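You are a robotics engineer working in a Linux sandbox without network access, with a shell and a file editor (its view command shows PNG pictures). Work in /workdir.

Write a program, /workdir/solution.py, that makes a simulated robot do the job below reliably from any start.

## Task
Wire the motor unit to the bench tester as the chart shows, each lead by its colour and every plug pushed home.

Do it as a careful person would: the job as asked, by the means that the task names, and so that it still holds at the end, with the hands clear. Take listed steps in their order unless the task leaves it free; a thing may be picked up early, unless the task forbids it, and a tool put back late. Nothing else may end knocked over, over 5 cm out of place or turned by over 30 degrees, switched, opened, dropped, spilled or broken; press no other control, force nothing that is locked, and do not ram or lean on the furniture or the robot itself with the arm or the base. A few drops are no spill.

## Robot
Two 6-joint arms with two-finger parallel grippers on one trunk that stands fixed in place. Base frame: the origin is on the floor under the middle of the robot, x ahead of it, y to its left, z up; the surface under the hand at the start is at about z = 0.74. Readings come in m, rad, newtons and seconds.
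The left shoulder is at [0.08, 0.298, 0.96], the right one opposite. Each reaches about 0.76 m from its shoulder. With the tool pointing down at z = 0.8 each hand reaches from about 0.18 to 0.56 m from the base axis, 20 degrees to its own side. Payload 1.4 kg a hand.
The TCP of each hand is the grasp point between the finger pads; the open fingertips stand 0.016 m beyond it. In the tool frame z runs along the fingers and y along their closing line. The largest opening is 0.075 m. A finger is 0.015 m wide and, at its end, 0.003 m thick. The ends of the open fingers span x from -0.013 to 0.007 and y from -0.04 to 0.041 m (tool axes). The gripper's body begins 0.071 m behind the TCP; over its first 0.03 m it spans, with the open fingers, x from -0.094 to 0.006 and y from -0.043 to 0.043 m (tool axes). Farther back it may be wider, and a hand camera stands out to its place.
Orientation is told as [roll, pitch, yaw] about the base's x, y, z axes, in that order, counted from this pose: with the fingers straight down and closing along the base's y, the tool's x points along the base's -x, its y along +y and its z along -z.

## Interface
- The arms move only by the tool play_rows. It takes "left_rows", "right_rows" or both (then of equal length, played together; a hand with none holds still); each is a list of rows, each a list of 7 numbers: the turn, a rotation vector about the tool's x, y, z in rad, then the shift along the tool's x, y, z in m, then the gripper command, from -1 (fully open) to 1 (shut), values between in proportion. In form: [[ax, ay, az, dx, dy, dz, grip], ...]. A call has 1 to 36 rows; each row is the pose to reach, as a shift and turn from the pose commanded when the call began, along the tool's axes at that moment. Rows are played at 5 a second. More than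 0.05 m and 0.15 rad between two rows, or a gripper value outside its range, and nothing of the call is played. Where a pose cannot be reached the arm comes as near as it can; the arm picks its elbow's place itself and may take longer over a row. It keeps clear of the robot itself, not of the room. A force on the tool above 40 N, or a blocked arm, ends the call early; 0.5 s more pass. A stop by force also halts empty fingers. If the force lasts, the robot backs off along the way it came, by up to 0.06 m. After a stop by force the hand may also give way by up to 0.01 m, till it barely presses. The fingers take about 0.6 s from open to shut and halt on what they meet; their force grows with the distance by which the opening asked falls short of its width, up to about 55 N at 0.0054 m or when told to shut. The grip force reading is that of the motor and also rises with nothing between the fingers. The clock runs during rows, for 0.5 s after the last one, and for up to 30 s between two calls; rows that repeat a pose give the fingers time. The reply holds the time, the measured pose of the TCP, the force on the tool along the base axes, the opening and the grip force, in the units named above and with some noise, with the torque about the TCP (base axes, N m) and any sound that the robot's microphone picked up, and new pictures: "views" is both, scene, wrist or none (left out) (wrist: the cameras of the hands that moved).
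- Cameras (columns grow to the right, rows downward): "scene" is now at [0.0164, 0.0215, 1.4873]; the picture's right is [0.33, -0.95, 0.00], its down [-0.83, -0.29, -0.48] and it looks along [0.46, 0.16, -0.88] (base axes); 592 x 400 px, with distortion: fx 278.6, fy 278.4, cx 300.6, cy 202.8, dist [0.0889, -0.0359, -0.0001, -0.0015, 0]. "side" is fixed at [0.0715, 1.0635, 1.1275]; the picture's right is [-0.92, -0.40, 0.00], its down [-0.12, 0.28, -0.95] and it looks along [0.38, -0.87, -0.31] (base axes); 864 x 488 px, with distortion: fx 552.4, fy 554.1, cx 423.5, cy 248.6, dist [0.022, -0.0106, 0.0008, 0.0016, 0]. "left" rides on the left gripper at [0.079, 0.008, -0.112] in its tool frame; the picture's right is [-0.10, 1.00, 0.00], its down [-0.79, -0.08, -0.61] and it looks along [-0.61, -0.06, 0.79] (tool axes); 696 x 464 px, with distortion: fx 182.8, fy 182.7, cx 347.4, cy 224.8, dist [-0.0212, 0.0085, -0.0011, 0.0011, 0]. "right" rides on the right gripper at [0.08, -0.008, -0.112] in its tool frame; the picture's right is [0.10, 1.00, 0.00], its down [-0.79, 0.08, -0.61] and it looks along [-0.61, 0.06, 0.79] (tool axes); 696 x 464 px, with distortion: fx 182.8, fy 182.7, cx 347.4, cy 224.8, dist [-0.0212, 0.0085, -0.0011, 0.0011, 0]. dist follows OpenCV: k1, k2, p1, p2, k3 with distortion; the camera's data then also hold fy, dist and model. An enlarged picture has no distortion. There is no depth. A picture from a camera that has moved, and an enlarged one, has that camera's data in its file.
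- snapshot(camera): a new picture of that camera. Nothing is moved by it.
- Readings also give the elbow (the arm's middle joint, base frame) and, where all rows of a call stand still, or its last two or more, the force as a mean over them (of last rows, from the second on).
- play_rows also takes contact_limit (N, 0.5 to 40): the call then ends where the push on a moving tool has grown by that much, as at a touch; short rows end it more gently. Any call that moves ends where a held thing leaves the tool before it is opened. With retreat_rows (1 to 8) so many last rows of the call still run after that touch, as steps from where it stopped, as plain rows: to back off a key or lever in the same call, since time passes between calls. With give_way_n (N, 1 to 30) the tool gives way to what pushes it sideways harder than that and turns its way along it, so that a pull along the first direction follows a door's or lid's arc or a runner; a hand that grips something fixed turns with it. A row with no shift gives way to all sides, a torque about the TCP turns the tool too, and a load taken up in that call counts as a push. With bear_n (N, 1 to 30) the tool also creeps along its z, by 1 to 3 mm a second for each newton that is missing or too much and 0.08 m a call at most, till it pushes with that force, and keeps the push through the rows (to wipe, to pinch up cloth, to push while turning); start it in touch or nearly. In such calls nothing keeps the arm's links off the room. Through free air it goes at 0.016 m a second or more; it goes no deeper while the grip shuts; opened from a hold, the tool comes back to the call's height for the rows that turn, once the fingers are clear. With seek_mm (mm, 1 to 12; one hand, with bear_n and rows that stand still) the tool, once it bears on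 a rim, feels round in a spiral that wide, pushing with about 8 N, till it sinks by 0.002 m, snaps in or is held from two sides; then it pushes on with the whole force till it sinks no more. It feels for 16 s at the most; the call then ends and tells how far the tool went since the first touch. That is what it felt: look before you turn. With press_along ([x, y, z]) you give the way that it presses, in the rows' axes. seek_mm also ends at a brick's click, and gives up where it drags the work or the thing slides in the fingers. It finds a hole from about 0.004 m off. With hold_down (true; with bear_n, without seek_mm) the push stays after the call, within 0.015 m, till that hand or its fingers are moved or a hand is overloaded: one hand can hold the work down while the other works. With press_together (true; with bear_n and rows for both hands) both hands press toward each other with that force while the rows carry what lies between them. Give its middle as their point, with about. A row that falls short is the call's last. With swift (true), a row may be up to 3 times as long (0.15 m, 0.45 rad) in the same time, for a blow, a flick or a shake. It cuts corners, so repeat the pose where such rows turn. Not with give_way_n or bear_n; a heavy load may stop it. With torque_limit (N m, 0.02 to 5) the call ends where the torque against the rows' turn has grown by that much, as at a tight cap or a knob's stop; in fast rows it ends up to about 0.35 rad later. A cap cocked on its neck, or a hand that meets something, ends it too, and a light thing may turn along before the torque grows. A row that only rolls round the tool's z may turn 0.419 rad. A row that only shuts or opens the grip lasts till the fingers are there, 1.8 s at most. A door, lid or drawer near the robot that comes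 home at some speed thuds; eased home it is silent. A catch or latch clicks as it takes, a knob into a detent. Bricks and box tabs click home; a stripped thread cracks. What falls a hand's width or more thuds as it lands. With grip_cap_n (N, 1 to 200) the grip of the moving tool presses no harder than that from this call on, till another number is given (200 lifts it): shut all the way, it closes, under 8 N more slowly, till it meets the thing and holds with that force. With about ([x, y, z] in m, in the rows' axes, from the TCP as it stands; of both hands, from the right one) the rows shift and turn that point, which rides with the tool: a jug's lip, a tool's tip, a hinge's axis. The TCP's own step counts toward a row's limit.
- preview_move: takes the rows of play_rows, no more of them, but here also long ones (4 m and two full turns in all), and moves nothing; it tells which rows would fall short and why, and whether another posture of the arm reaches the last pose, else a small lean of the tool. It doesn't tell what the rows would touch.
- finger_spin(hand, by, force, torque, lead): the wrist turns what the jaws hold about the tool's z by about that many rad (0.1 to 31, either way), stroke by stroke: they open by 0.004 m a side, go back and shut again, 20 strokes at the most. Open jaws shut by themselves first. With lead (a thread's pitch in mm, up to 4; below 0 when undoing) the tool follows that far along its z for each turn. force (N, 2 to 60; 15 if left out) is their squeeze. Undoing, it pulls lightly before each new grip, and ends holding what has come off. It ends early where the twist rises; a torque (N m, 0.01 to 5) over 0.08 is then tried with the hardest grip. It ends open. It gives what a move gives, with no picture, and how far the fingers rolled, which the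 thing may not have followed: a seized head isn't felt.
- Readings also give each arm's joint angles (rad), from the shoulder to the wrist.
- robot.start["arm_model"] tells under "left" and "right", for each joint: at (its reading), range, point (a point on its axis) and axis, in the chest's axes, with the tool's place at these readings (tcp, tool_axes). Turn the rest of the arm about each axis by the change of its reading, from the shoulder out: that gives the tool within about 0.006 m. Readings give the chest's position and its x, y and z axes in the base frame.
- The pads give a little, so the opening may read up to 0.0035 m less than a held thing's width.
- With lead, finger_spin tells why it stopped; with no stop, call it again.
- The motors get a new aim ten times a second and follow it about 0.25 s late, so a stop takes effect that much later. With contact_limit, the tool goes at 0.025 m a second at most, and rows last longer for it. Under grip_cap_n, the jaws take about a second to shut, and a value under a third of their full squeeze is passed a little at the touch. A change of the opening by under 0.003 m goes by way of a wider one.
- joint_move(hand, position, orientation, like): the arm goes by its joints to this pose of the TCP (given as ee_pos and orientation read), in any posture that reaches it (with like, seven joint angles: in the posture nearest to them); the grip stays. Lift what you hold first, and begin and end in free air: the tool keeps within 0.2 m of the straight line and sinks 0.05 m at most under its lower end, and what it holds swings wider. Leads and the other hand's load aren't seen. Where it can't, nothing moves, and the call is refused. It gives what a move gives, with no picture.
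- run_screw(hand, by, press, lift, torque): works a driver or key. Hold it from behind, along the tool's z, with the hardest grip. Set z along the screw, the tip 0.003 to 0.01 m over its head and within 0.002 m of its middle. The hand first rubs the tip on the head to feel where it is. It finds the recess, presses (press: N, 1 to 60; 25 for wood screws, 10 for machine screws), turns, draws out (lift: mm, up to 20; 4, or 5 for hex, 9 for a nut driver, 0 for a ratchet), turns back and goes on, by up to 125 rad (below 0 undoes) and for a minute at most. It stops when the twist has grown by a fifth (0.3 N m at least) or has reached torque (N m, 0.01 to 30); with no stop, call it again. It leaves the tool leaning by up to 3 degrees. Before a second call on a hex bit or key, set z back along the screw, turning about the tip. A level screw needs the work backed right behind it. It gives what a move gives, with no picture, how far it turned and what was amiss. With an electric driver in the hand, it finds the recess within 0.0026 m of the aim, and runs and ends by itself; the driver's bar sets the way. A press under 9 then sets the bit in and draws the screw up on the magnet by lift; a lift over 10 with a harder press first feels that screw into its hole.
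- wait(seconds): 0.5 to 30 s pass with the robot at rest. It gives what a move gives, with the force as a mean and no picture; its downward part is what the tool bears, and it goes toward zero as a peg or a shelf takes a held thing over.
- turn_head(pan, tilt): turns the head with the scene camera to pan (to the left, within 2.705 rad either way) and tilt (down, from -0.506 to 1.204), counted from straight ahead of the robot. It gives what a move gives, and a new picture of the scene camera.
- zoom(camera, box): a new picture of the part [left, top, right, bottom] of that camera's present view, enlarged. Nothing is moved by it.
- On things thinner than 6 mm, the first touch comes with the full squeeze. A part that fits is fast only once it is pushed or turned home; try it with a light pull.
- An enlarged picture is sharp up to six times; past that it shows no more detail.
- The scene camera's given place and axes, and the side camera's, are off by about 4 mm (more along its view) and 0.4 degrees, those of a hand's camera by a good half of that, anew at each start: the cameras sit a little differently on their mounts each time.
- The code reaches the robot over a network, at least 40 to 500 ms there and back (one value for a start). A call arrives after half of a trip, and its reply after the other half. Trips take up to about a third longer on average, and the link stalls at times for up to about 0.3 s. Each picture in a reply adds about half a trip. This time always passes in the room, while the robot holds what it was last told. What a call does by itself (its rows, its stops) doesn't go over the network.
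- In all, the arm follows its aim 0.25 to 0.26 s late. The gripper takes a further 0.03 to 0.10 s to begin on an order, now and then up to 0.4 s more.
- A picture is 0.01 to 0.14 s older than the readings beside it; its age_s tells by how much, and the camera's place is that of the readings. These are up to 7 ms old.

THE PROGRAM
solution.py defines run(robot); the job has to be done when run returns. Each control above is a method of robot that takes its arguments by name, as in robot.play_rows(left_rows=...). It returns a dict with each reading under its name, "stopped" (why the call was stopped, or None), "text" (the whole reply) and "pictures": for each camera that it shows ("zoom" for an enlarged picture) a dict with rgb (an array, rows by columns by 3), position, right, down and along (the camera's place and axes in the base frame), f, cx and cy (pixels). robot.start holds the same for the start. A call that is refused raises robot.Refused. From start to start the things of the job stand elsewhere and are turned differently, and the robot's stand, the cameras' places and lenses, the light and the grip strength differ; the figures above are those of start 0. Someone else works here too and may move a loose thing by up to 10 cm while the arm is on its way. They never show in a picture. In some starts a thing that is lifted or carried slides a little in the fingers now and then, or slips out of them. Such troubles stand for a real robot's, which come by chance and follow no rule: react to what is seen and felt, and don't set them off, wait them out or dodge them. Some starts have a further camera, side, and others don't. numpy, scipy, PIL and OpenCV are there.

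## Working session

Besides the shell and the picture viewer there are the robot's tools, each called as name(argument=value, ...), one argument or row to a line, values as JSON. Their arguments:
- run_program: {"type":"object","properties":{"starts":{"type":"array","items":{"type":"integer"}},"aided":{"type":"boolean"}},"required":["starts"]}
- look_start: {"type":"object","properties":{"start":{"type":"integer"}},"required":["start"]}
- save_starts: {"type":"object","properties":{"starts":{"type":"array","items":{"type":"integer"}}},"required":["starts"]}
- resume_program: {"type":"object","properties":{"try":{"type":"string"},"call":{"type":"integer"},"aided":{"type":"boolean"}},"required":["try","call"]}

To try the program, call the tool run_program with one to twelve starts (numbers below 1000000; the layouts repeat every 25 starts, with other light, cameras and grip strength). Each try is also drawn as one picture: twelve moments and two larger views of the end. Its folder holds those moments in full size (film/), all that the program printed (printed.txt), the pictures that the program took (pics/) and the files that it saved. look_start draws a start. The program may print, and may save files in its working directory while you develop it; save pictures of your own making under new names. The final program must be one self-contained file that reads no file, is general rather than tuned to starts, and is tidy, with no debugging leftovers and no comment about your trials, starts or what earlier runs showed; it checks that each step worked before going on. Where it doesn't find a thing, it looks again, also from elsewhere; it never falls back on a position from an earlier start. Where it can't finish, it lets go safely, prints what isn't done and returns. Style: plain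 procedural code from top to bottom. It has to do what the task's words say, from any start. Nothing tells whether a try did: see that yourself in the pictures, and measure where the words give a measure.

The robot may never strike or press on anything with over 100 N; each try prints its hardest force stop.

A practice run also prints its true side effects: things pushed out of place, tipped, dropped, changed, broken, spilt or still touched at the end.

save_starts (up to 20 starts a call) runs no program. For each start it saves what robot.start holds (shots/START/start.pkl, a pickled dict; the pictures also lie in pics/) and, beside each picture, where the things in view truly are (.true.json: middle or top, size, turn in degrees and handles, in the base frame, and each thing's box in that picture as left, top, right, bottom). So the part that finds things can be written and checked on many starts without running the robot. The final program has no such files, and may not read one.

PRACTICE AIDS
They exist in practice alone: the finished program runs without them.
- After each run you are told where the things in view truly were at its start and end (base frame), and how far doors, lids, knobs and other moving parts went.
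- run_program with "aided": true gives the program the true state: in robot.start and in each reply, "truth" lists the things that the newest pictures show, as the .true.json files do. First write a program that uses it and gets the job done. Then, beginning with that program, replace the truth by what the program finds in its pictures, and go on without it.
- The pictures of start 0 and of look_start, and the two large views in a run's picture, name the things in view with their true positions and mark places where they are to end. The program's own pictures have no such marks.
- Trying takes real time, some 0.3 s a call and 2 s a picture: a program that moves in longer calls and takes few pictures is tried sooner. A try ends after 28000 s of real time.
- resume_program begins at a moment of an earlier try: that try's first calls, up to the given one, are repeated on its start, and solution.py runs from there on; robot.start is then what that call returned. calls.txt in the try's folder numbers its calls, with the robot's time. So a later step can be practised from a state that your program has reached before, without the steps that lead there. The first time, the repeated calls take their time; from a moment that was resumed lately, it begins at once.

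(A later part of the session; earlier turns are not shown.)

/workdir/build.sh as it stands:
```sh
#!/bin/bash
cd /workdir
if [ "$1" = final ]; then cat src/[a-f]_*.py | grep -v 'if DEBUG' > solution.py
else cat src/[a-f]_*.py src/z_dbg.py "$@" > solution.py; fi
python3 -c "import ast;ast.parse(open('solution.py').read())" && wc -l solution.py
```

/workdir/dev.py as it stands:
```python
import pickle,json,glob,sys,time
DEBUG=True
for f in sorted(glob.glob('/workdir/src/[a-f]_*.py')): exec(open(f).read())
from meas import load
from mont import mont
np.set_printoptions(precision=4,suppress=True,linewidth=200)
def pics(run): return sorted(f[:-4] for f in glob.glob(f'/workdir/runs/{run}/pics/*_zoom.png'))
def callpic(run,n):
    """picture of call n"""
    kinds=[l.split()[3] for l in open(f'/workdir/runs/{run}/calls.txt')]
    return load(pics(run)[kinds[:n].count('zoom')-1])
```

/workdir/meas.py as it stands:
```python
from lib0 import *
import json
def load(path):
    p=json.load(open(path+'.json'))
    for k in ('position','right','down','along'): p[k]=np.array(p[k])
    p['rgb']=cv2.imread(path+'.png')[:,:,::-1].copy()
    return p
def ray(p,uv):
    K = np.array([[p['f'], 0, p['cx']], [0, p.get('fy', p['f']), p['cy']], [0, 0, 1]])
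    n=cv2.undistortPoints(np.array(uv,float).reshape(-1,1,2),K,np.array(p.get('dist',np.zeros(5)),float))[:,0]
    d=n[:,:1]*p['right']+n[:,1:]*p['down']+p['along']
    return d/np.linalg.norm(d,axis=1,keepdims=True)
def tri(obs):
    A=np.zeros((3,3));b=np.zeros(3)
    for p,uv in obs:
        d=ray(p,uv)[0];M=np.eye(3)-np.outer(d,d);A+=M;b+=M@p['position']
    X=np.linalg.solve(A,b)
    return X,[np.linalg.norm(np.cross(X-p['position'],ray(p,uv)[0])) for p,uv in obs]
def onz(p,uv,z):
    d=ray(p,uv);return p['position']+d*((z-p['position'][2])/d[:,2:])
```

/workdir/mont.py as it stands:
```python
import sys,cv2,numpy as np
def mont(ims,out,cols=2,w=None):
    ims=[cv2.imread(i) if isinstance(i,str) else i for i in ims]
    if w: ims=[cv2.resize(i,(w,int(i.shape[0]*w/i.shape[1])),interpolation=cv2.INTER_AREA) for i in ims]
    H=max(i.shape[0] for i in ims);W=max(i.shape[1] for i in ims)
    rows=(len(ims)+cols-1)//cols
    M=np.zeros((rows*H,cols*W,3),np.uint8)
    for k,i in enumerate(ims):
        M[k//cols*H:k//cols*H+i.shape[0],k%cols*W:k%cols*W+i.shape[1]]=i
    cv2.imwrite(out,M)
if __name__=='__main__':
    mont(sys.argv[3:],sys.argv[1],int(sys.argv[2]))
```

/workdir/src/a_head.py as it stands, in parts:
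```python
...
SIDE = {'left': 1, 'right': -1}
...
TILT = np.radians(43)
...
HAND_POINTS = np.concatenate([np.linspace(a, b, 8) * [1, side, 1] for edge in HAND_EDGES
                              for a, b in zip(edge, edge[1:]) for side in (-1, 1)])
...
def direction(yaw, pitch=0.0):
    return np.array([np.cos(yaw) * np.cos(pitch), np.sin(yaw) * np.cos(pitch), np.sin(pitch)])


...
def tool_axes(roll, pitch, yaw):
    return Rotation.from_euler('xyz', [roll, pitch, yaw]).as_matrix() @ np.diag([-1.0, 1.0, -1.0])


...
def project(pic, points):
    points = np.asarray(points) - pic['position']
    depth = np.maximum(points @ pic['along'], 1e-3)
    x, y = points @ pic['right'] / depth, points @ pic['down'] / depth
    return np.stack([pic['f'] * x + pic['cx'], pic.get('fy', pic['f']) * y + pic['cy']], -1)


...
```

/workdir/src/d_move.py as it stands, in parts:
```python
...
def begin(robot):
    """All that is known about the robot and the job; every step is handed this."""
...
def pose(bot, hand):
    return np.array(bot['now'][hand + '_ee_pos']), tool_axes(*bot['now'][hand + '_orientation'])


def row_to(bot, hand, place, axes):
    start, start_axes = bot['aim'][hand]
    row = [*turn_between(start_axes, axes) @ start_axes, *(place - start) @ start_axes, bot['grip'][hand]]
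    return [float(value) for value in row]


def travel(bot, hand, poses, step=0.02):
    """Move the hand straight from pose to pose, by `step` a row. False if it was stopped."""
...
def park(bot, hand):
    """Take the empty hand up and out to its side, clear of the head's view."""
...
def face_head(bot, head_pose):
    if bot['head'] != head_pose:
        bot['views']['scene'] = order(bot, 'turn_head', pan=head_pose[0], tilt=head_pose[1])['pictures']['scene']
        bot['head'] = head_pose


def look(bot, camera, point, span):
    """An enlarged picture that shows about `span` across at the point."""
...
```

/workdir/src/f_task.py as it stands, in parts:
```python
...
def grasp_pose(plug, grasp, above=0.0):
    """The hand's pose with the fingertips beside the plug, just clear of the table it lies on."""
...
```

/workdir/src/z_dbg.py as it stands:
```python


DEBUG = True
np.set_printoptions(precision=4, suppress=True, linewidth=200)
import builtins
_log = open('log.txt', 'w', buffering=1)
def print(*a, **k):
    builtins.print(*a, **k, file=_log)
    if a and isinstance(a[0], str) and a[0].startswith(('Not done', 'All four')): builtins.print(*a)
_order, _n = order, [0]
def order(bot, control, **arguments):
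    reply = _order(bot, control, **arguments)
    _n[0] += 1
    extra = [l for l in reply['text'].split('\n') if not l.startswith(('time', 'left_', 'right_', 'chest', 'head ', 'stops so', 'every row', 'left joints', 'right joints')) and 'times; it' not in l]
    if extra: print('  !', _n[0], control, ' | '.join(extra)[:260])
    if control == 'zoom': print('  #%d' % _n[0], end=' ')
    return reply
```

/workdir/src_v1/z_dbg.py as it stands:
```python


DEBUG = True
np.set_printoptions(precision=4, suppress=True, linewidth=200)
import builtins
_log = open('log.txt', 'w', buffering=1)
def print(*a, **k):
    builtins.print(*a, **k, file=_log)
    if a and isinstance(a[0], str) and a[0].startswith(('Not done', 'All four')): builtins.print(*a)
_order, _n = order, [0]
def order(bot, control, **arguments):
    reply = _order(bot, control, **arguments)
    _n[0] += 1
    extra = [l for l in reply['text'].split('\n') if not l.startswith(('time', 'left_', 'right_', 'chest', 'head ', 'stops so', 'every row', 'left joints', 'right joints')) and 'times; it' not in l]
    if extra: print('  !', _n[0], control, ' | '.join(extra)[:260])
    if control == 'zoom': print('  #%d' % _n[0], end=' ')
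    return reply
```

View /workdir/runs/014_start114/film.png

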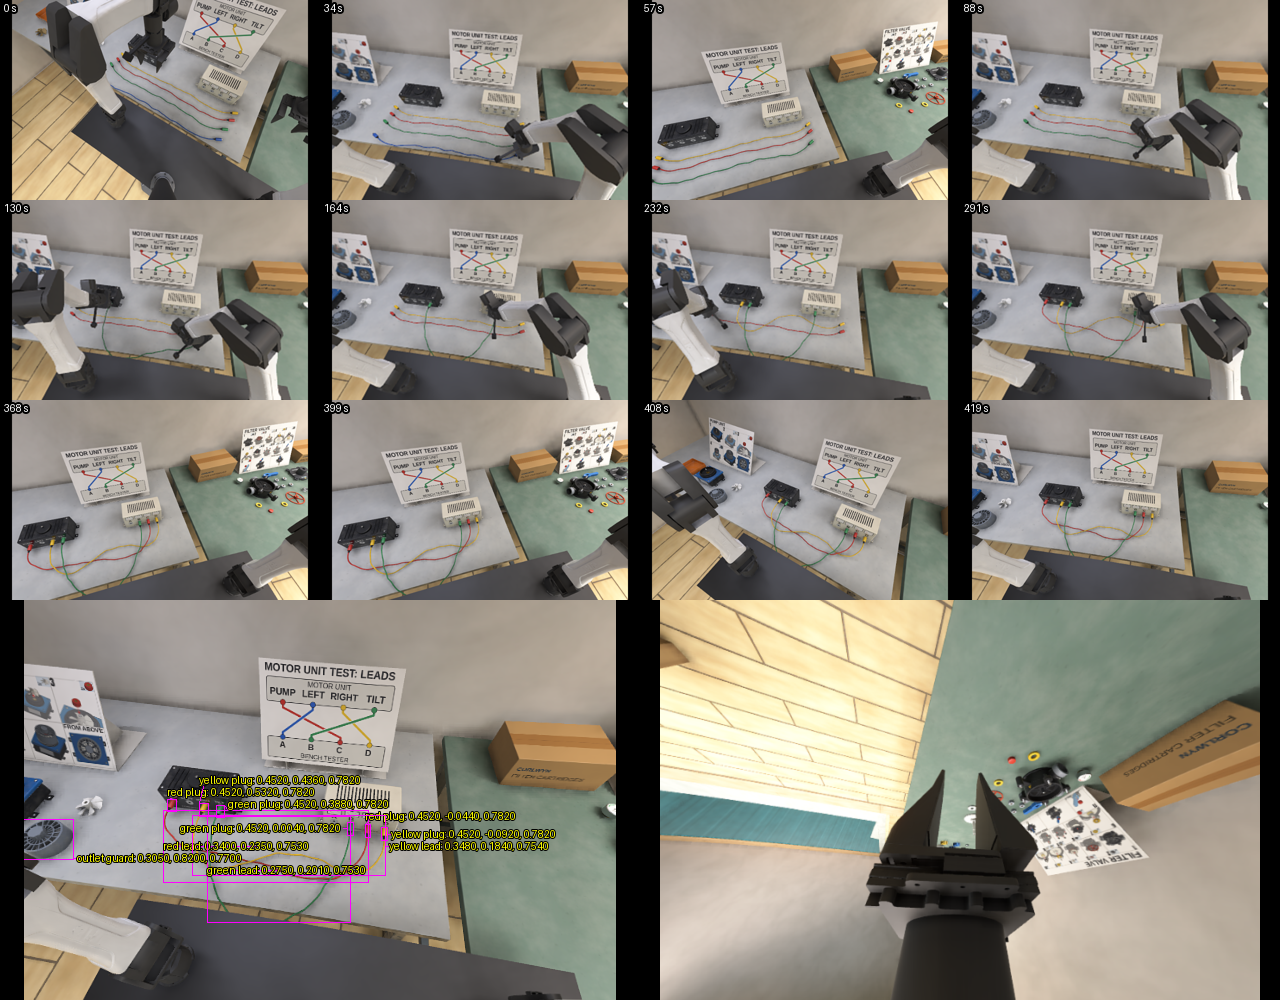

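```bash
cd /workdir && grep -n -A14 "=== 361 s" runs/014_start105/log.txt | cut -c1-200; grep -A8 "=== 381 s" runs/014_start105/log.txt | cut -c1-200;  grep -B4 -A2 "stopped" runs/014_start105/log.txt | head -16 | cut -c1-200; grep -A32 "=== 322 s" runs/014_start105/log.txt | grep -v face | cut -c1-200; ls runs/014_start105/film
```

```text
182:=== 361 s tester yellow try 1 [0.   0.75 0.  ]
183-  #189   hover [array([-2.7,  8.4,  4.3])]
184-  #191   tips [0. 0. 0.] [ 1.  -0.6 -0.5]
185-  grasp [ -0.7  -5.2 -24.8] [-53.3   0.9] fit 0.88 F [-1.7, 1.0, 6.1]
186-  ! 192 play_rows stopped in row 12 (right hand): the force on the tool passed its limit at 42 N (the readings are from after the stop); the commanded pose is now the measured one
187-  width 0.0296 0.1 [3.6, 1.7, 0.5]
188-  #196 found tester yellow [ 0.5376 -0.3642  0.7474] -55.0 clutter 0.0
189-=== 381 s tester yellow try 2 [0.   0.75 0.  ]
190-  #199   hover [array([-2.9,  8.7,  4.3])]
191-  #201   tips [-0.3  1.1 -0. ] [ 1.8 -0.2 -1.2]
192-  grasp [  3.5  -3.8 -22.3] [-53.2   1. ] fit 0.88 F [-2.3, -1.0, 3.4]
193-  #203   grasp [ -2.5  -2.4 -10.7] [-50.2   0.1] fit 0.08 F [-23.7, 10.7, 29.9]
194-  width 0.0296 0.0 [-23.7, 10.7, 29.9]
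195-  #207 found tester yellow [ 0.5376 -0.3641  0.7474] -55.0 clutter 0.0
196-=== 400 s tester yellow try 3 [0.   0.75 0.  ]
=== 381 s tester yellow try 2 [0.   0.75 0.  ]
  #199   hover [array([-2.9,  8.7,  4.3])]
  #201   tips [-0.3  1.1 -0. ] [ 1.8 -0.2 -1.2]
  grasp [  3.5  -3.8 -22.3] [-53.2   1. ] fit 0.88 F [-2.3, -1.0, 3.4]
  #203   grasp [ -2.5  -2.4 -10.7] [-50.2   0.1] fit 0.08 F [-23.7, 10.7, 29.9]
  width 0.0296 0.0 [-23.7, 10.7, 29.9]
  #207 found tester yellow [ 0.5376 -0.3641  0.7474] -55.0 clutter 0.0
=== 400 s tester yellow try 3 [0.   0.75 0.  ]
  #210   hover [array([-2.4,  7.3,  3.8])]
  #104       face 78 of 88 182
      held [-1.7  1.3 15.4] [-48.    0.3] fit 0.83 1 F [-9.6, -0.9, -3.5]
    tip [ 9.8  0.2 -0.8] [ 0.3 -1. ]
  ! 105 play_rows heard: snap
  ! 106 play_rows stopped in row 6 (right hand): the arm was blocked; the commanded pose is now the measured one
    home heard: snap [5.9, 1.9, -2.6]
  #111 found motor unit yellow [0.5403 0.3889 0.7474] 61.0 clutter 0.0
--
  #152       face 45 of 49 206
      held [ 1.3 -0.9 11.4] [-47.   -0.2] fit 0.78 1 F [-10.9, -0.7, -1.4]
    tip [ 8.3 -0.4 -0.7] [ 0.3 -0.5]
  ! 153 play_rows heard: snap
  ! 154 play_rows stopped in row 6 (left hand): the arm was blocked; the commanded pose is now the measured one
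    home heard: snap [5.3, 1.0, -5.2]
  #159 found tester red [ 0.4895 -0.3555  0.7474] -68.0 clutter 0.0
--
=== 322 s tester red try 1 carry
      held [-2.9  1.  16.2] [-46.9   0.4] fit 0.85 1 F [-4.1, -0.2, 1.1]
    tip [-9.7 -2.3  4.6] [-0.3  2.5]
      held [-3.1  1.2 15.9] [-47.    0.4] fit 0.85 1 F [-4.1, -0.4, 1.0]
    tip [-0.3 -0.7  3.4] [-0.1  0.9]
      held [-2.8  1.1 16.2] [-46.9   0.4] fit 0.85 1 F [-3.8, -1.0, 1.8]
    tip [-2.6  0.7  0.1] [ 0.3 -0.2]
      held [-3.2  1.1 16.2] [-47.    0.3] fit 0.85 1 F [-3.4, -0.3, 1.1]
    tip [ 5.2  0.1 -0.4] [ 0.2 -0.8]
      held [-2.8  1.2 16.1] [-46.9   0.4] fit 0.85 1 F [-14.2, -1.5, -1.4]
    tip [ 7.2  0.1 -0.4] [ 0.3 -0.8]
      held [-2.8  1.  16.1] [-46.8   0.3] fit 0.85 1 F [-8.8, -0.4, -12.4]
    tip [ 9.1  0.1 -0.3] [ 0.1 -0.4]
      held [-2.9  1.  16.1] [-46.4   0.2] fit 0.85 1 F [-10.6, -1.9, -17.7]
    tip [ 9.3  0.1 -0.3] [ 0.2 -0.7]
    home  [-10.6, -1.9, -17.7]
  #186 found tester yellow [ 0.5377 -0.3641  0.7474] -55.0 clutter 0.0
=== 361 s tester yellow try 1 [0.   0.75 0.  ]
  #189   hover [array([-2.7,  8.4,  4.3])]
  #191   tips [0. 0. 0.] [ 1.  -0.6 -0.5]
  grasp [ -0.7  -5.2 -24.8] [-53.3   0.9] fit 0.88 F [-1.7, 1.0, 6.1]
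  ! 192 play_rows stopped in row 12 (right hand): the force on the tool passed its limit at 42 N (the readings are from after the stop); the commanded pose is now the measured one
  width 0.0296 0.1 [3.6, 1.7, 0.5]
  #196 found tester yellow [ 0.5376 -0.3642  0.7474] -55.0 clutter 0.0
=== 381 s tester yellow try 2 [0.   0.75 0.  ]
  #199   hover [array([-2.9,  8.7,  4.3])]
00_0s.png
01_19s.png
02_46s.png
03_71s.png
04_101s.png
05_127s.png
06_178s.png
07_224s.png
08_280s.png
09_353s.png
10_440s.png
11_539s.png
```

View /workdir/runs/014_start105/film.png

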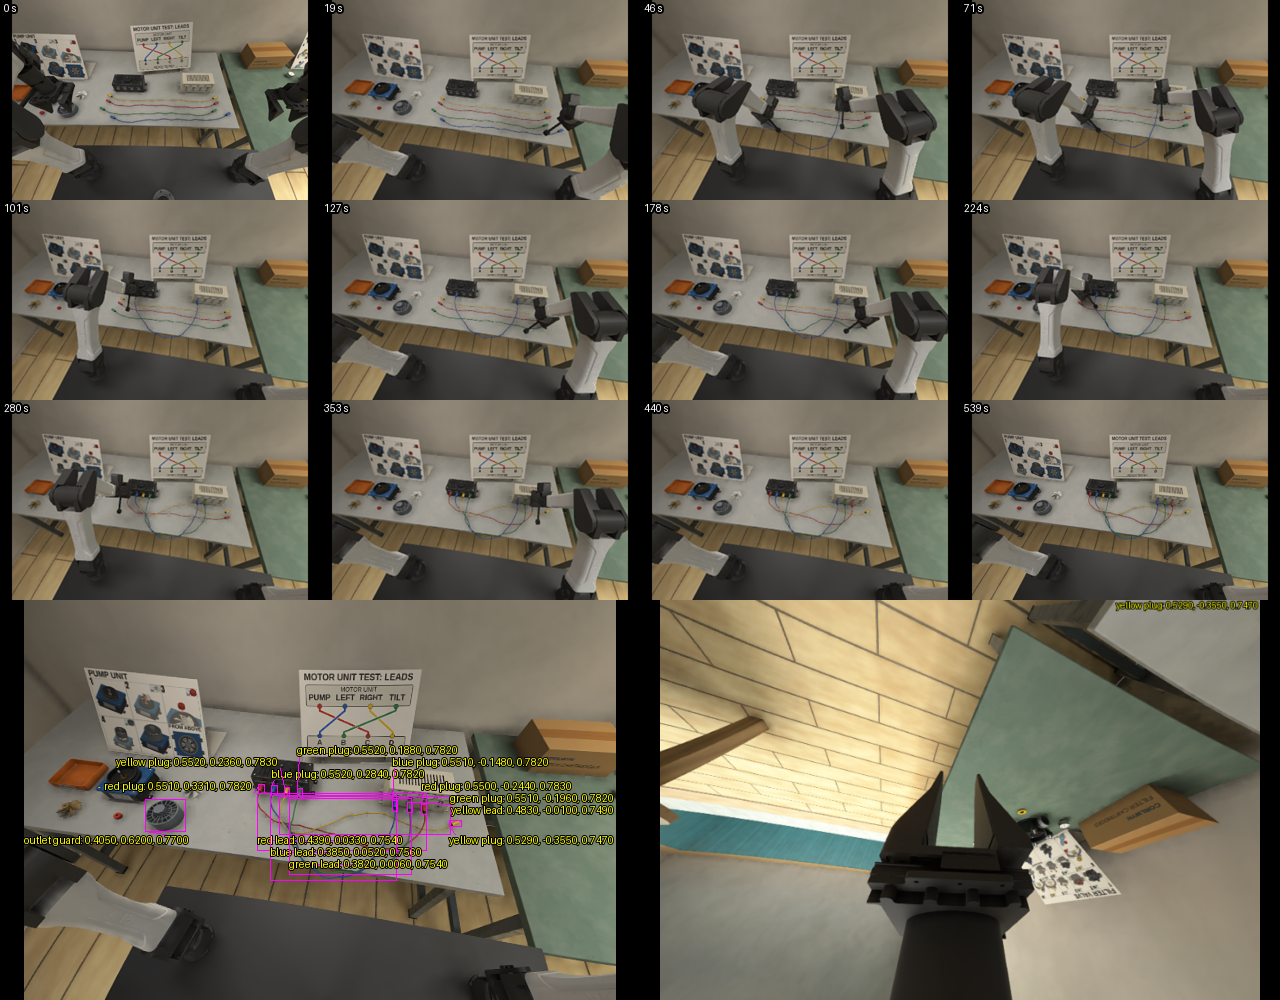

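```bash
cd /workdir && python3 - <<'E'
import re,glob
for run in sorted(glob.glob('runs/014*')):
    t=open(run+'/log.txt').read()
    print(run, re.findall(r'(?:motor unit|tester) (\[.*?\])',t)[:2])
    for part in t.split('=== ')[1:]:
        if 'carry' not in part.split('\n')[0]: continue
        ev=[]
        ls=part.split('\n')
        for i,l in enumerate(ls):
            m=re.search(r'tip \[ *(\S+) +(\S+) +(\S+?) *\]',l)
            if m:
                F=re.search(r'F (\[.*\])',ls[i-1])[1]
                if float(m[1])>1: ev.append(f"{m[1]}{F}".replace(' ',''))
                else: base=F.replace(' ','')+f'({m[2]},{m[3]})'
            if 'play_rows heard' in l: ev.append(l.split('heard: ')[1][:6])
            if 'MISS' in l: ev.append('MISS')
            if l.startswith('    home'): ev.append(l[l.index('['):].replace(' ',''))
        h=ls[0].split(); print(' ',h[2][0].upper()+h[-4][0],base,' '.join(ev))
E
```

```text
runs/014_start102 ['[0.4596 0.4124 0.7823]', '[ 0.4621 -0.0662  0.7748]']
  Tb [-3.2,-3.2,1.0](-0.1,-0.1) 5.5[-13.1,-5.6,5.2] snap [-19.1,1.3,-0.2]
  Mb [-2.8,-0.5,1.8](-0.4,-0.9) 5.7[-11.3,-1.8,4.8] snap [-10.3,1.8,-6.6]
  Mg [-3.1,-0.2,1.2](-0.2,1.2) 5.8[-5.6,1.0,-1.2] 10.6[-12.7,-0.8,-1.6] 11.1[-4.8,0.4,-14.5] 12.[-4.4,-1.0,-22.8] [-4.4,-1.0,-22.8]
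  Tg [-4.2,-1.7,0.6](-0.4,-0.4) 7.[-10.9,-2.0,2.4] snap [-12.1,1.6,-1.6]
  My [-0.8,0.0,1.8](-0.3,0.5) 2.1[-12.7,0.3,6.2] MISS 4.9[-8.9,0.3,2.6] snap [-15.2,-0.2,-8.7]
  Mr [-2.4,-1.8,0.4](-0.2,0.3) 4.8[-7.7,1.0,5.1] snap [-14.5,1.1,-2.7]
  Tr [-3.6,-1.1,2.4](0.4,-0.6) 6.3[-14.6,-2.7,6.8] snap [-15.9,2.4,0.2]
  Ty [-3.7,-0.8,2.0](-0.5,-0.1) 6.6[-12.2,-1.9,7.0] snap [-18.0,2.1,-2.2]
runs/014_start105 ['[0.5723 0.2536 0.7872]', '[ 0.5687 -0.2264  0.7894]']
  Tb [-3.4,-1.6,0.8](0.2,0.4) 6.6[-10.9,-2.3,-1.5] snap [-19.0,-2.9,-7.6]
  Mb [-3.7,-0.3,0.6](-0.4,1.2) 4.9[-5.3,-0.4,1.5] snap [-12.7,1.1,-4.5]
  Mg [-3.7,0.7,-0.4](0.4,0.4) 5.4[-11.3,1.3,-0.6] 9.4[-14.7,1.4,-1.5] snap [-17.3,-0.2,-8.3]
  Tg [-4.5,-0.5,1.9](0.1,0.8) 6.1[-0.5,-0.4,-1.4] 9.8[-9.6,-0.9,-3.5] snap [5.9,1.9,-2.6]
  My [-3.5,0.3,0.9](0.2,1.5) 5.2[-9.2,0.3,2.9] snap [-12.5,0.4,-1.9]
  Mr [-4.1,0.6,1.7](0.4,0.4) 5.5[-8.5,-0.6,-1.6] 8.3[-10.9,-0.7,-1.4] snap [5.3,1.0,-5.2]
  Tr [-3.8,-1.0,1.8](0.7,0.1) 5.2[-3.4,-0.3,1.1] 7.2[-14.2,-1.5,-1.4] 9.1[-8.8,-0.4,-12.4] 9.3[-10.6,-1.9,-17.7] [-10.6,-1.9,-17.7]
runs/014_start114 ['[0.4732 0.4596 0.7792]', '[ 0.471  -0.0205  0.7797]']
  Mg [-3.0,-1.6,1.7](-0.9,0.1) 6.1[-8.0,-0.6,8.1] snap [-21.3,-1.4,-4.8]
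  Tg [-3.7,-3.2,0.5](0.8,-0.3) 6.8[-7.5,2.1,2.3] snap [-17.0,1.6,-2.4]
  My [-2.6,-1.9,0.7](0.1,1.2) 5.5[-9.6,-1.3,5.1] snap [-10.8,2.0,-6.5]
  Mr [-2.9,-1.8,0.3](0.3,0.3) 5.7[-10.1,-2.0,3.8] snap [-20.4,-4.7,-4.3]
  Tr [-4.4,-2.2,1.2](0.6,0.9) 5.6[-6.6,-0.7,2.1] 9.5[-12.0,-0.5,-2.7] snap [-15.5,5.4,-6.3]
  Ty [-3.3,-1.7,1.1](0.3,0.2) 6.2[-10.8,-3.6,1.2] snap [-16.5,-2.8,-8.1]
runs/014_start116 ['[0.4646 0.3108 0.7814]', '[ 0.4666 -0.1686  0.7769]']
  Tb [-2.8,-0.7,0.7](-0.7,-0.9) 6.1[-11.9,0.2,9.1] snap [-24.2,-1.0,5.0]
  Mb [-3.7,-0.1,0.3](-1.,1.) 4.9[-6.4,0.0,2.6] snap [-13.0,-1.5,-11.0]
  Mg [-3.3,0.3,1.6](-0.1,0.8) 5.7[-8.5,0.0,1.1] 8.9[-14.2,1.4,-4.1] snap [-5.8,-2.4,-16.6]
  Tg [-4.2,-1.7,1.5](0.2,0.9) 6.1[-11.2,-2.1,5.5] snap [-13.7,1.8,-3.2]
  My [-2.6,-0.4,0.5](-0.2,-0.1) 5.4[-10.1,-0.1,6.4] snap [-18.1,-1.3,-4.0]
  Mr [-3.0,-2.0,0.5](0.4,1.4) 3.8[-9.9,-2.1,3.4] snap [-23.0,-1.3,-1.6]
  Tr [-2.0,-0.9,1.4](-0.2,0.8) 6.[-11.4,-0.9,6.3] snap [-22.8,0.5,0.8]
  Ty [-2.8,0.5,1.2](-0.2,-0.4) snap [-24.4,-0.4,6.5]
```

```bash
cd /workdir && awk '/=== 1[0-9][0-9] s motor unit green try 1 \[/,/=== .* tester green try 1 carry/' runs/014_start102/log.txt | grep -v "face" | cut -c1-150 | head -40; grep -A22 "motor unit green try 1 carry" runs/014_start102/log.txt | grep -o "#[0-9]*" | tr '\n' ' '
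cat > t17.py <<'E'
exec(open('dev.py').read())
import re
t=open('runs/014_start102/log.txt').read()
part=t.split('motor unit green try 1 carry')[1].split('===')[0]
ns=[int(x) for x in re.findall(r'#(\d+) +face',part)]
pre=int(re.findall(r'#(\d+) +grasp',t.split('motor unit green try 1 [')[1].split('===')[0])[0])
ims=[callpic('014_start102',n)['rgb'][60:400,150:550,::-1] for n in [pre,ns[0],ns[2],ns[3],ns[4],ns[-1]]]
mont(ims,'tmp/m.png',3)
E
python3 t17.py
```

```text
=== 152 s motor unit green try 1 [-0.    0.75  0.  ]
  #105   hover [array([ 1.4, 17.3,  6.5])]
  #107   tips [-0.  -0.4 -0.1] [-1.  -2.6 -1.1]
  grasp [ -5.    3.1 -18.5] [62.2  3.9] fit 0.81 F [-0.3, -1.4, 2.6]
  #109   grasp [-0.7 -1.3 -0.9] [62.2  3.9] fit 0.69 F [1.7, -0.1, -1.5]
  width 0.0126 55.5 [-0.3, -1.5, 1.4]
=== 163 s motor unit green try 1 carry
      held [ 3.7  0.4 12.6] [-47.2   0.7] fit 0.7 6 F [-1.7, -0.8, -0.6]
    tip [-26.1   3.8  -7.7] [ 1.8 -1.9]
    room 0.003658651394310347
      held [ 4.   0.3 12. ] [-47.5   0.4] fit 0.81 1 F [-3.5, 0.6, 1.6]
    tip [-10.8   0.6   0.3] [0.2 0.3]
    room 0.0029338239238937765
      held [ 3.9  0.2 11.8] [-47.4   0.5] fit 0.73 1 F [-3.1, -0.2, 1.2]
    tip [-3.1 -0.2  1.2] [0.  0.5]
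    room 0.0029405601509879106
      held [ 4.   0.2 12.1] [-47.4   0.4] fit 0.6 6 F [-5.6, 1.0, -1.2]
    tip [ 5.8  0.1 -0.4] [-0.4 -0.6]
      held [ 4.   0.4 11. ] [-49.2   1.3] fit 0.54 6 F [-12.7, -0.8, -1.6]
    tip [10.6  0.9  0.9] [0.5 1.4]
      held [ 4.1  0.6 10. ] [-50.5   1.5] fit 0.53 6 F [-4.8, 0.4, -14.5]
    tip [11.1  1.   2. ] [0.9 3. ]
      held [ 4.2  0.4 11.3] [-47.1   1.7] fit 0.54 6 F [-4.4, -1.0, -22.8]
    tip [12.   1.1 -0.1] [ 1.  -0.1]
    home  [-4.4, -1.0, -22.8]
=== 202 s tester green try 1 carry
#112 #114 #116 #118 #120 #122 #124 
```

View /workdir/tmp/m.png

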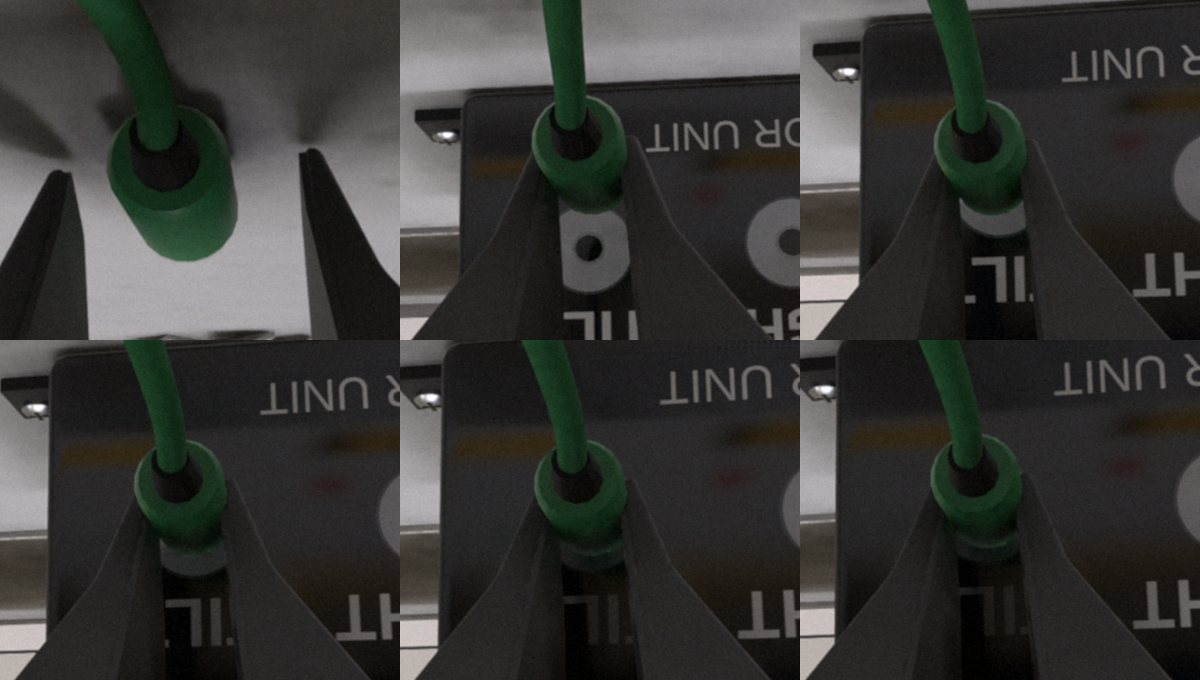

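```bash
cd /workdir && cat > probe1.py <<'E'

def run(robot):
    import pickle
    bot = begin(robot)
    for hand in SIDE:
        park(bot, hand)
    out = {}
    for x in (0.22, 0.25, 0.28, 0.31):
        for y in np.arange(0.05, 0.71, 0.05):
            for yaw in (0, 15, 30, 45, 60, 75):
                plug = np.array([x, y, 0.7475]), direction(np.radians(yaw))
                r = robot.preview_move(left_rows=[row_to(bot, 'left', *grasp_pose(plug, (0, TILT, 0.001), a)) for a in (0.18, 0.075, 0.0)])
                out[(x, round(y, 2), yaw)] = r['text']
    pickle.dump(out, open('reach.pkl', 'wb'))
    # the right hand seen square on by the left hand's camera and by the head
    travel(bot, 'right', [(np.array([0.40, -0.05, 1.0]), tool_axes(0, 0, 0.0))], 0.04)
    travel(bot, 'left', [(np.array([0.30, 0.30, 1.05]), tool_axes(0, -0.5, 0.0))], 0.04)
    shots = []
    for pitch, yaw in ((-0.75, 0.0), (-1.1, 0.0), (0.0, 1.2), (0.0, 0.0)):
        travel(bot, 'right', [(np.array([0.42, -0.05, 1.0]), tool_axes(0, pitch, yaw))], 0.04)
        face_head(bot, (0.0, 0.9))
        for cam in ('scene', 'side'):
            if cam in bot['views']:
                shots.append((pose(bot, 'right'), look(bot, cam, pose(bot, 'right')[0] - 0.06 * pose(bot, 'right')[1][:, 2], 0.35)))
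    pickle.dump(shots, open('shots.pkl', 'wb'))
E
./build.sh probe1.py
```

```text
1097 solution.py
```

run_program(
  starts=[0],
)

```text
start 0: the program ran to its end; ended at 204 s after 353 calls; force stops 0; side effects: none; picture: runs/015_start0/film.png
truly, at the start (base frame, m): red lead middle [0.404, 0.22, 0.743]; red plug middle [0.433, 0.593, 0.747], turned -28.0 degrees; red plug middle [0.433, -0.153, 0.747], turned -152.0 degrees; blue lead middle [0.304, 0.255, 0.743]; blue plug middle [0.341, 0.627, 0.747], turned -29.0 degrees; blue plug middle [0.325, -0.119, 0.747], turned -152.0 degrees; yellow lead middle [0.45, 0.22, 0.743]; yellow plug middle [0.479, 0.593, 0.747], turned -28.0 degrees; yellow plug middle [0.479, -0.153, 0.747], turned -152.0 degrees; green lead middle [0.324, 0.19, 0.743]; green plug middle [0.372, 0.562, 0.747], turned -31.0 degrees; green plug middle [0.336, -0.184, 0.747], turned -155.0 degrees
truly, at the end (base frame, m): red lead middle [0.404, 0.22, 0.743]; red plug middle [0.433, 0.593, 0.747], turned -28.0 degrees; red plug middle [0.433, -0.153, 0.747], turned -152.0 degrees; blue lead middle [0.304, 0.255, 0.743]; blue plug middle [0.341, 0.627, 0.747], turned -29.0 degrees; blue plug middle [0.325, -0.119, 0.747], turned -152.0 degrees; yellow lead middle [0.45, 0.22, 0.743]; yellow plug middle [0.479, 0.593, 0.747], turned -28.0 degrees; yellow plug middle [0.479, -0.153, 0.747], turned -152.0 degrees; green lead middle [0.324, 0.19, 0.743]; green plug middle [0.372, 0.562, 0.747], turned -31.0 degrees; green plug middle [0.336, -0.184, 0.747], turned -155.0 degrees
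```

```bash
cd /workdir && cat > t18.py <<'E'
exec(open('dev.py').read())
R=pickle.load(open('runs/015_start0/reach.pkl','rb'))
ys=sorted({k[1] for k in R})
print('x    yaw',' '.join('%.2f'%y for y in ys))
def code(t):
    if 'short' not in t: return ' ok '
    l=[x for x in t.split('\n') if 'short' in x][0]
    rows=l.split('short: row ')[1].split(' (')[0].replace(', ','')
    return (('B' if 'body' in l else 'J')+rows).ljust(4)
for x in (0.22,0.25,0.28,0.31):
    for yaw in (0,15,30,45,60,75): print(x,'%3d '%yaw,' '.join(code(R[(x,y,yaw)]) for y in ys))
S=pickle.load(open('runs/015_start0/shots.pkl','rb'))
ims=[]
for (p,a),pic in S:
    im=pic['rgb'][:,:,::-1].copy()
    for u in project(pic,p+HAND_POINTS@a.T): cv2.circle(im,tuple(int(v) for v in u),1,(0,255,255),-1)
    ims.append(cv2.resize(im,(592,int(592*im.shape[0]/im.shape[1]))))
mont([ims[i] for i in (0,2,4,1,5,7)],'tmp/m.png',3)
E
python3 t18.py
```

```text
x    yaw 0.05 0.10 0.15 0.20 0.25 0.30 0.35 0.40 0.45 0.50 0.55 0.60 0.65 0.70
0.22   0  B23  B123 B123 B123 B123 B123 B123 B23  B3    ok   ok   ok   ok   ok 
0.22  15  J123 B23  B123 B123 B123 B123 B123 B123 B23   ok   ok   ok   ok   ok 
0.22  30  J123 J123 B23  B23  B123 B123 B123 B123 B123 B23   ok   ok   ok   ok 
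0.22  45  J123 J123 J123 J123 B23  B123 B123 B123 B123 B123 B23   ok   ok   ok 
0.22  60  J123 J123 J123 J123 J123 B23  B23  B123 B123 B123 B23   ok   ok   ok 
0.22  75  J123 J123 J123 J123 J123 J123 B23  B23  B23  B23  B23  B23   ok   ok 
0.25   0  B23  B23  B123 B123 B123 B123 B123 B23   ok   ok   ok   ok   ok   ok 
0.25  15  B23  B23  B23  B123 B123 B123 B123 B123 B23   ok   ok   ok   ok   ok 
0.25  30  B23  B23  B23  B23  B123 B123 B123 B123 B123 B23   ok   ok   ok   ok 
0.25  45  J123 J123 B23  B23  B23  B23  B123 B123 B123 B23  B23   ok   ok   ok 
0.25  60  J123 J123 J123 J123 B23  B23  B23  B23  B23  B23  B23   ok   ok   ok 
0.25  75  J123 J123 J123 J123 J123 J1    ok   ok   ok   ok   ok   ok   ok   ok 
0.28   0  B23  B23  B123 B123 B123 B123 B123 B23   ok   ok   ok   ok   ok   ok 
0.28  15  B23  B23  B23  B123 B123 B123 B123 B123 B23   ok   ok   ok   ok   ok 
0.28  30  B23  B23  B23  B23  B23  B123 B123 B123 B123 B23   ok   ok   ok   ok 
0.28  45  J123 B23  B23  B23  B23  B23  B23  B123 B123 B23  B23   ok   ok   ok 
0.28  60  J123 J123 J123 J1    ok   ok   ok   ok   ok   ok   ok   ok   ok   ok 
0.28  75  J123 J123 J123 J123 J12   ok   ok   ok   ok   ok   ok   ok   ok   ok 
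0.31   0  B23  B23  B23  B123 B123 B123 B23  B23   ok   ok   ok   ok   ok   ok 
0.31  15  B23  B23  B23  B23  B123 B123 B123 B23  B23   ok   ok   ok   ok   ok 
0.31  30  B23  B23  B23  B23  B23  B23  B123 B123 B23  B23   ok   ok   ok   ok 
0.31  45   ok   ok   ok   ok   ok   ok   ok   ok   ok   ok   ok   ok   ok   ok 
0.31  60  J123 J123 J12   ok   ok   ok   ok   ok   ok   ok   ok   ok   ok   ok 
0.31  75  J123 J123 J123 J123 J1    ok   ok   ok   ok   ok   ok   ok   ok   ok 
```

View /workdir/tmp/m.png

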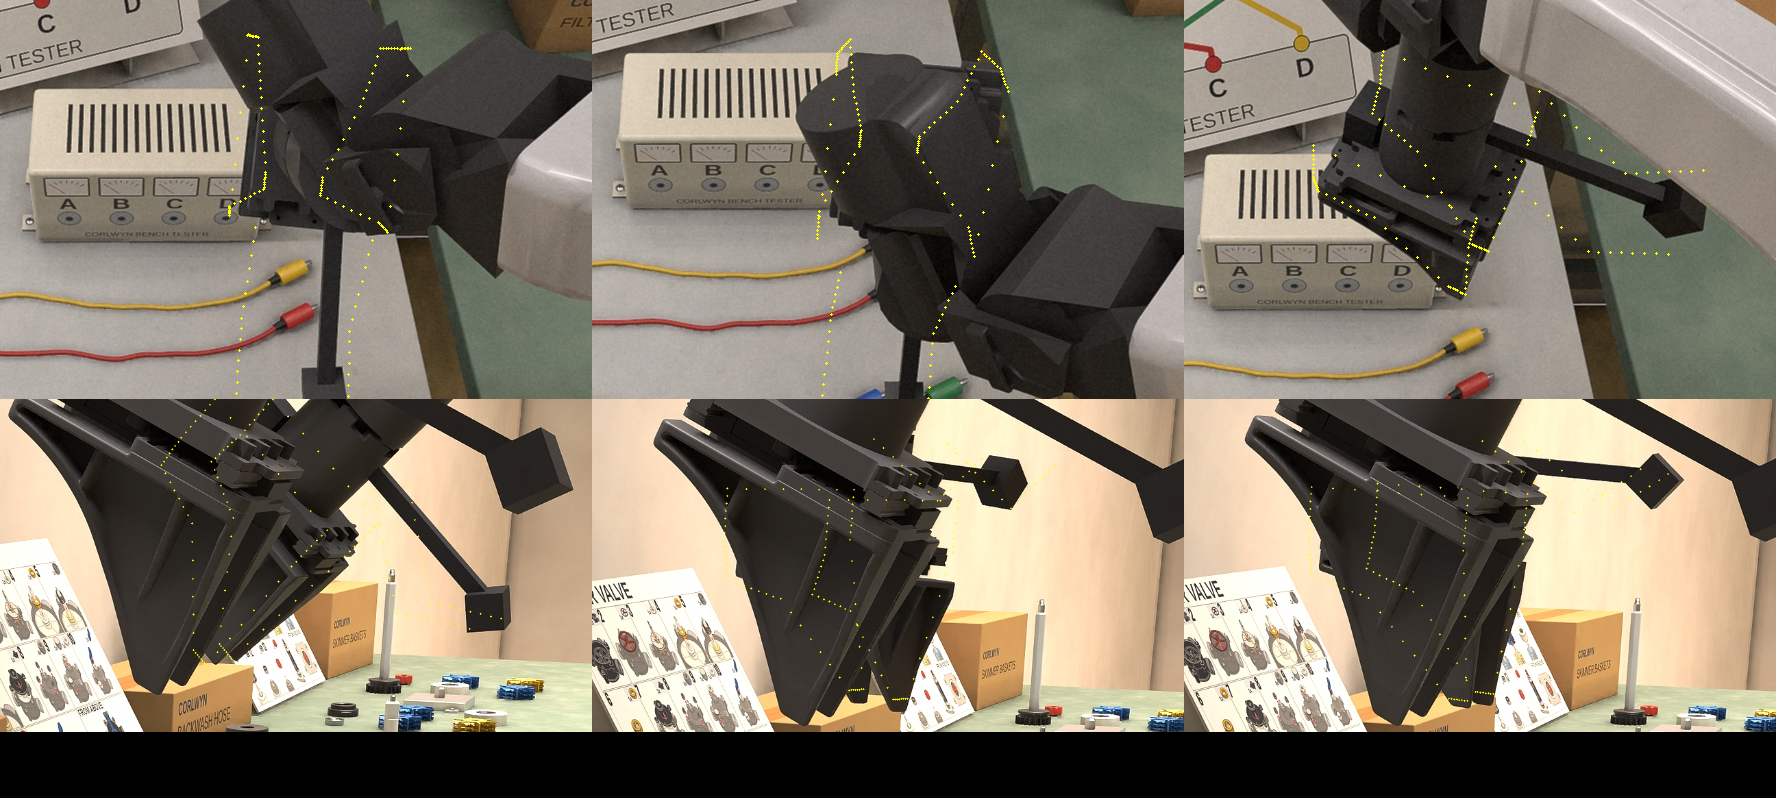

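```bash
cd /workdir && sed -n 27,35p runs/014_start114/calls.txt | cut -c1-100; grep -A12 "=== 8 s" runs/014_start102/log.txt | grep found | cut -c1-120; cat > t19.py <<'E'
exec(open('dev.py').read())
import re
a=cv2.imread('runs/014_start114/film/01_34s.png')[170:370,90:500]
b=cv2.imread(sorted(glob.glob('runs/014_start102/film/*.png'))[1])[170:370,90:500]
t=open('runs/014_start102/log.txt').read()
n=int(re.findall(r'#(\d+) found tester blue',t)[1])
ims=[cv2.resize(a,None,fx=1.7,fy=1.7,interpolation=cv2.INTER_CUBIC),callpic('014_start114',13)['rgb'][:,:,::-1],cv2.resize(b,None,fx=1.7,fy=1.7,interpolation=cv2.INTER_CUBIC),callpic('014_start102',n)['rgb'][:,:,::-1]]
mont(ims,'tmp/m.png',2)
E
python3 t19.py
```

```text
27 31.9 s zoom
28 33.7 s play_rows
29 34.0 s preview_move
30 36.9 s play_rows
31 39.1 s play_rows
32 40.8 s play_rows
33 42.7 s play_rows
34 47.8 s play_rows
35 48.1 s zoom
  #37 found tester blue [ 0.3046 -0.1391  0.7473] -36.0 clutter 0.0
```

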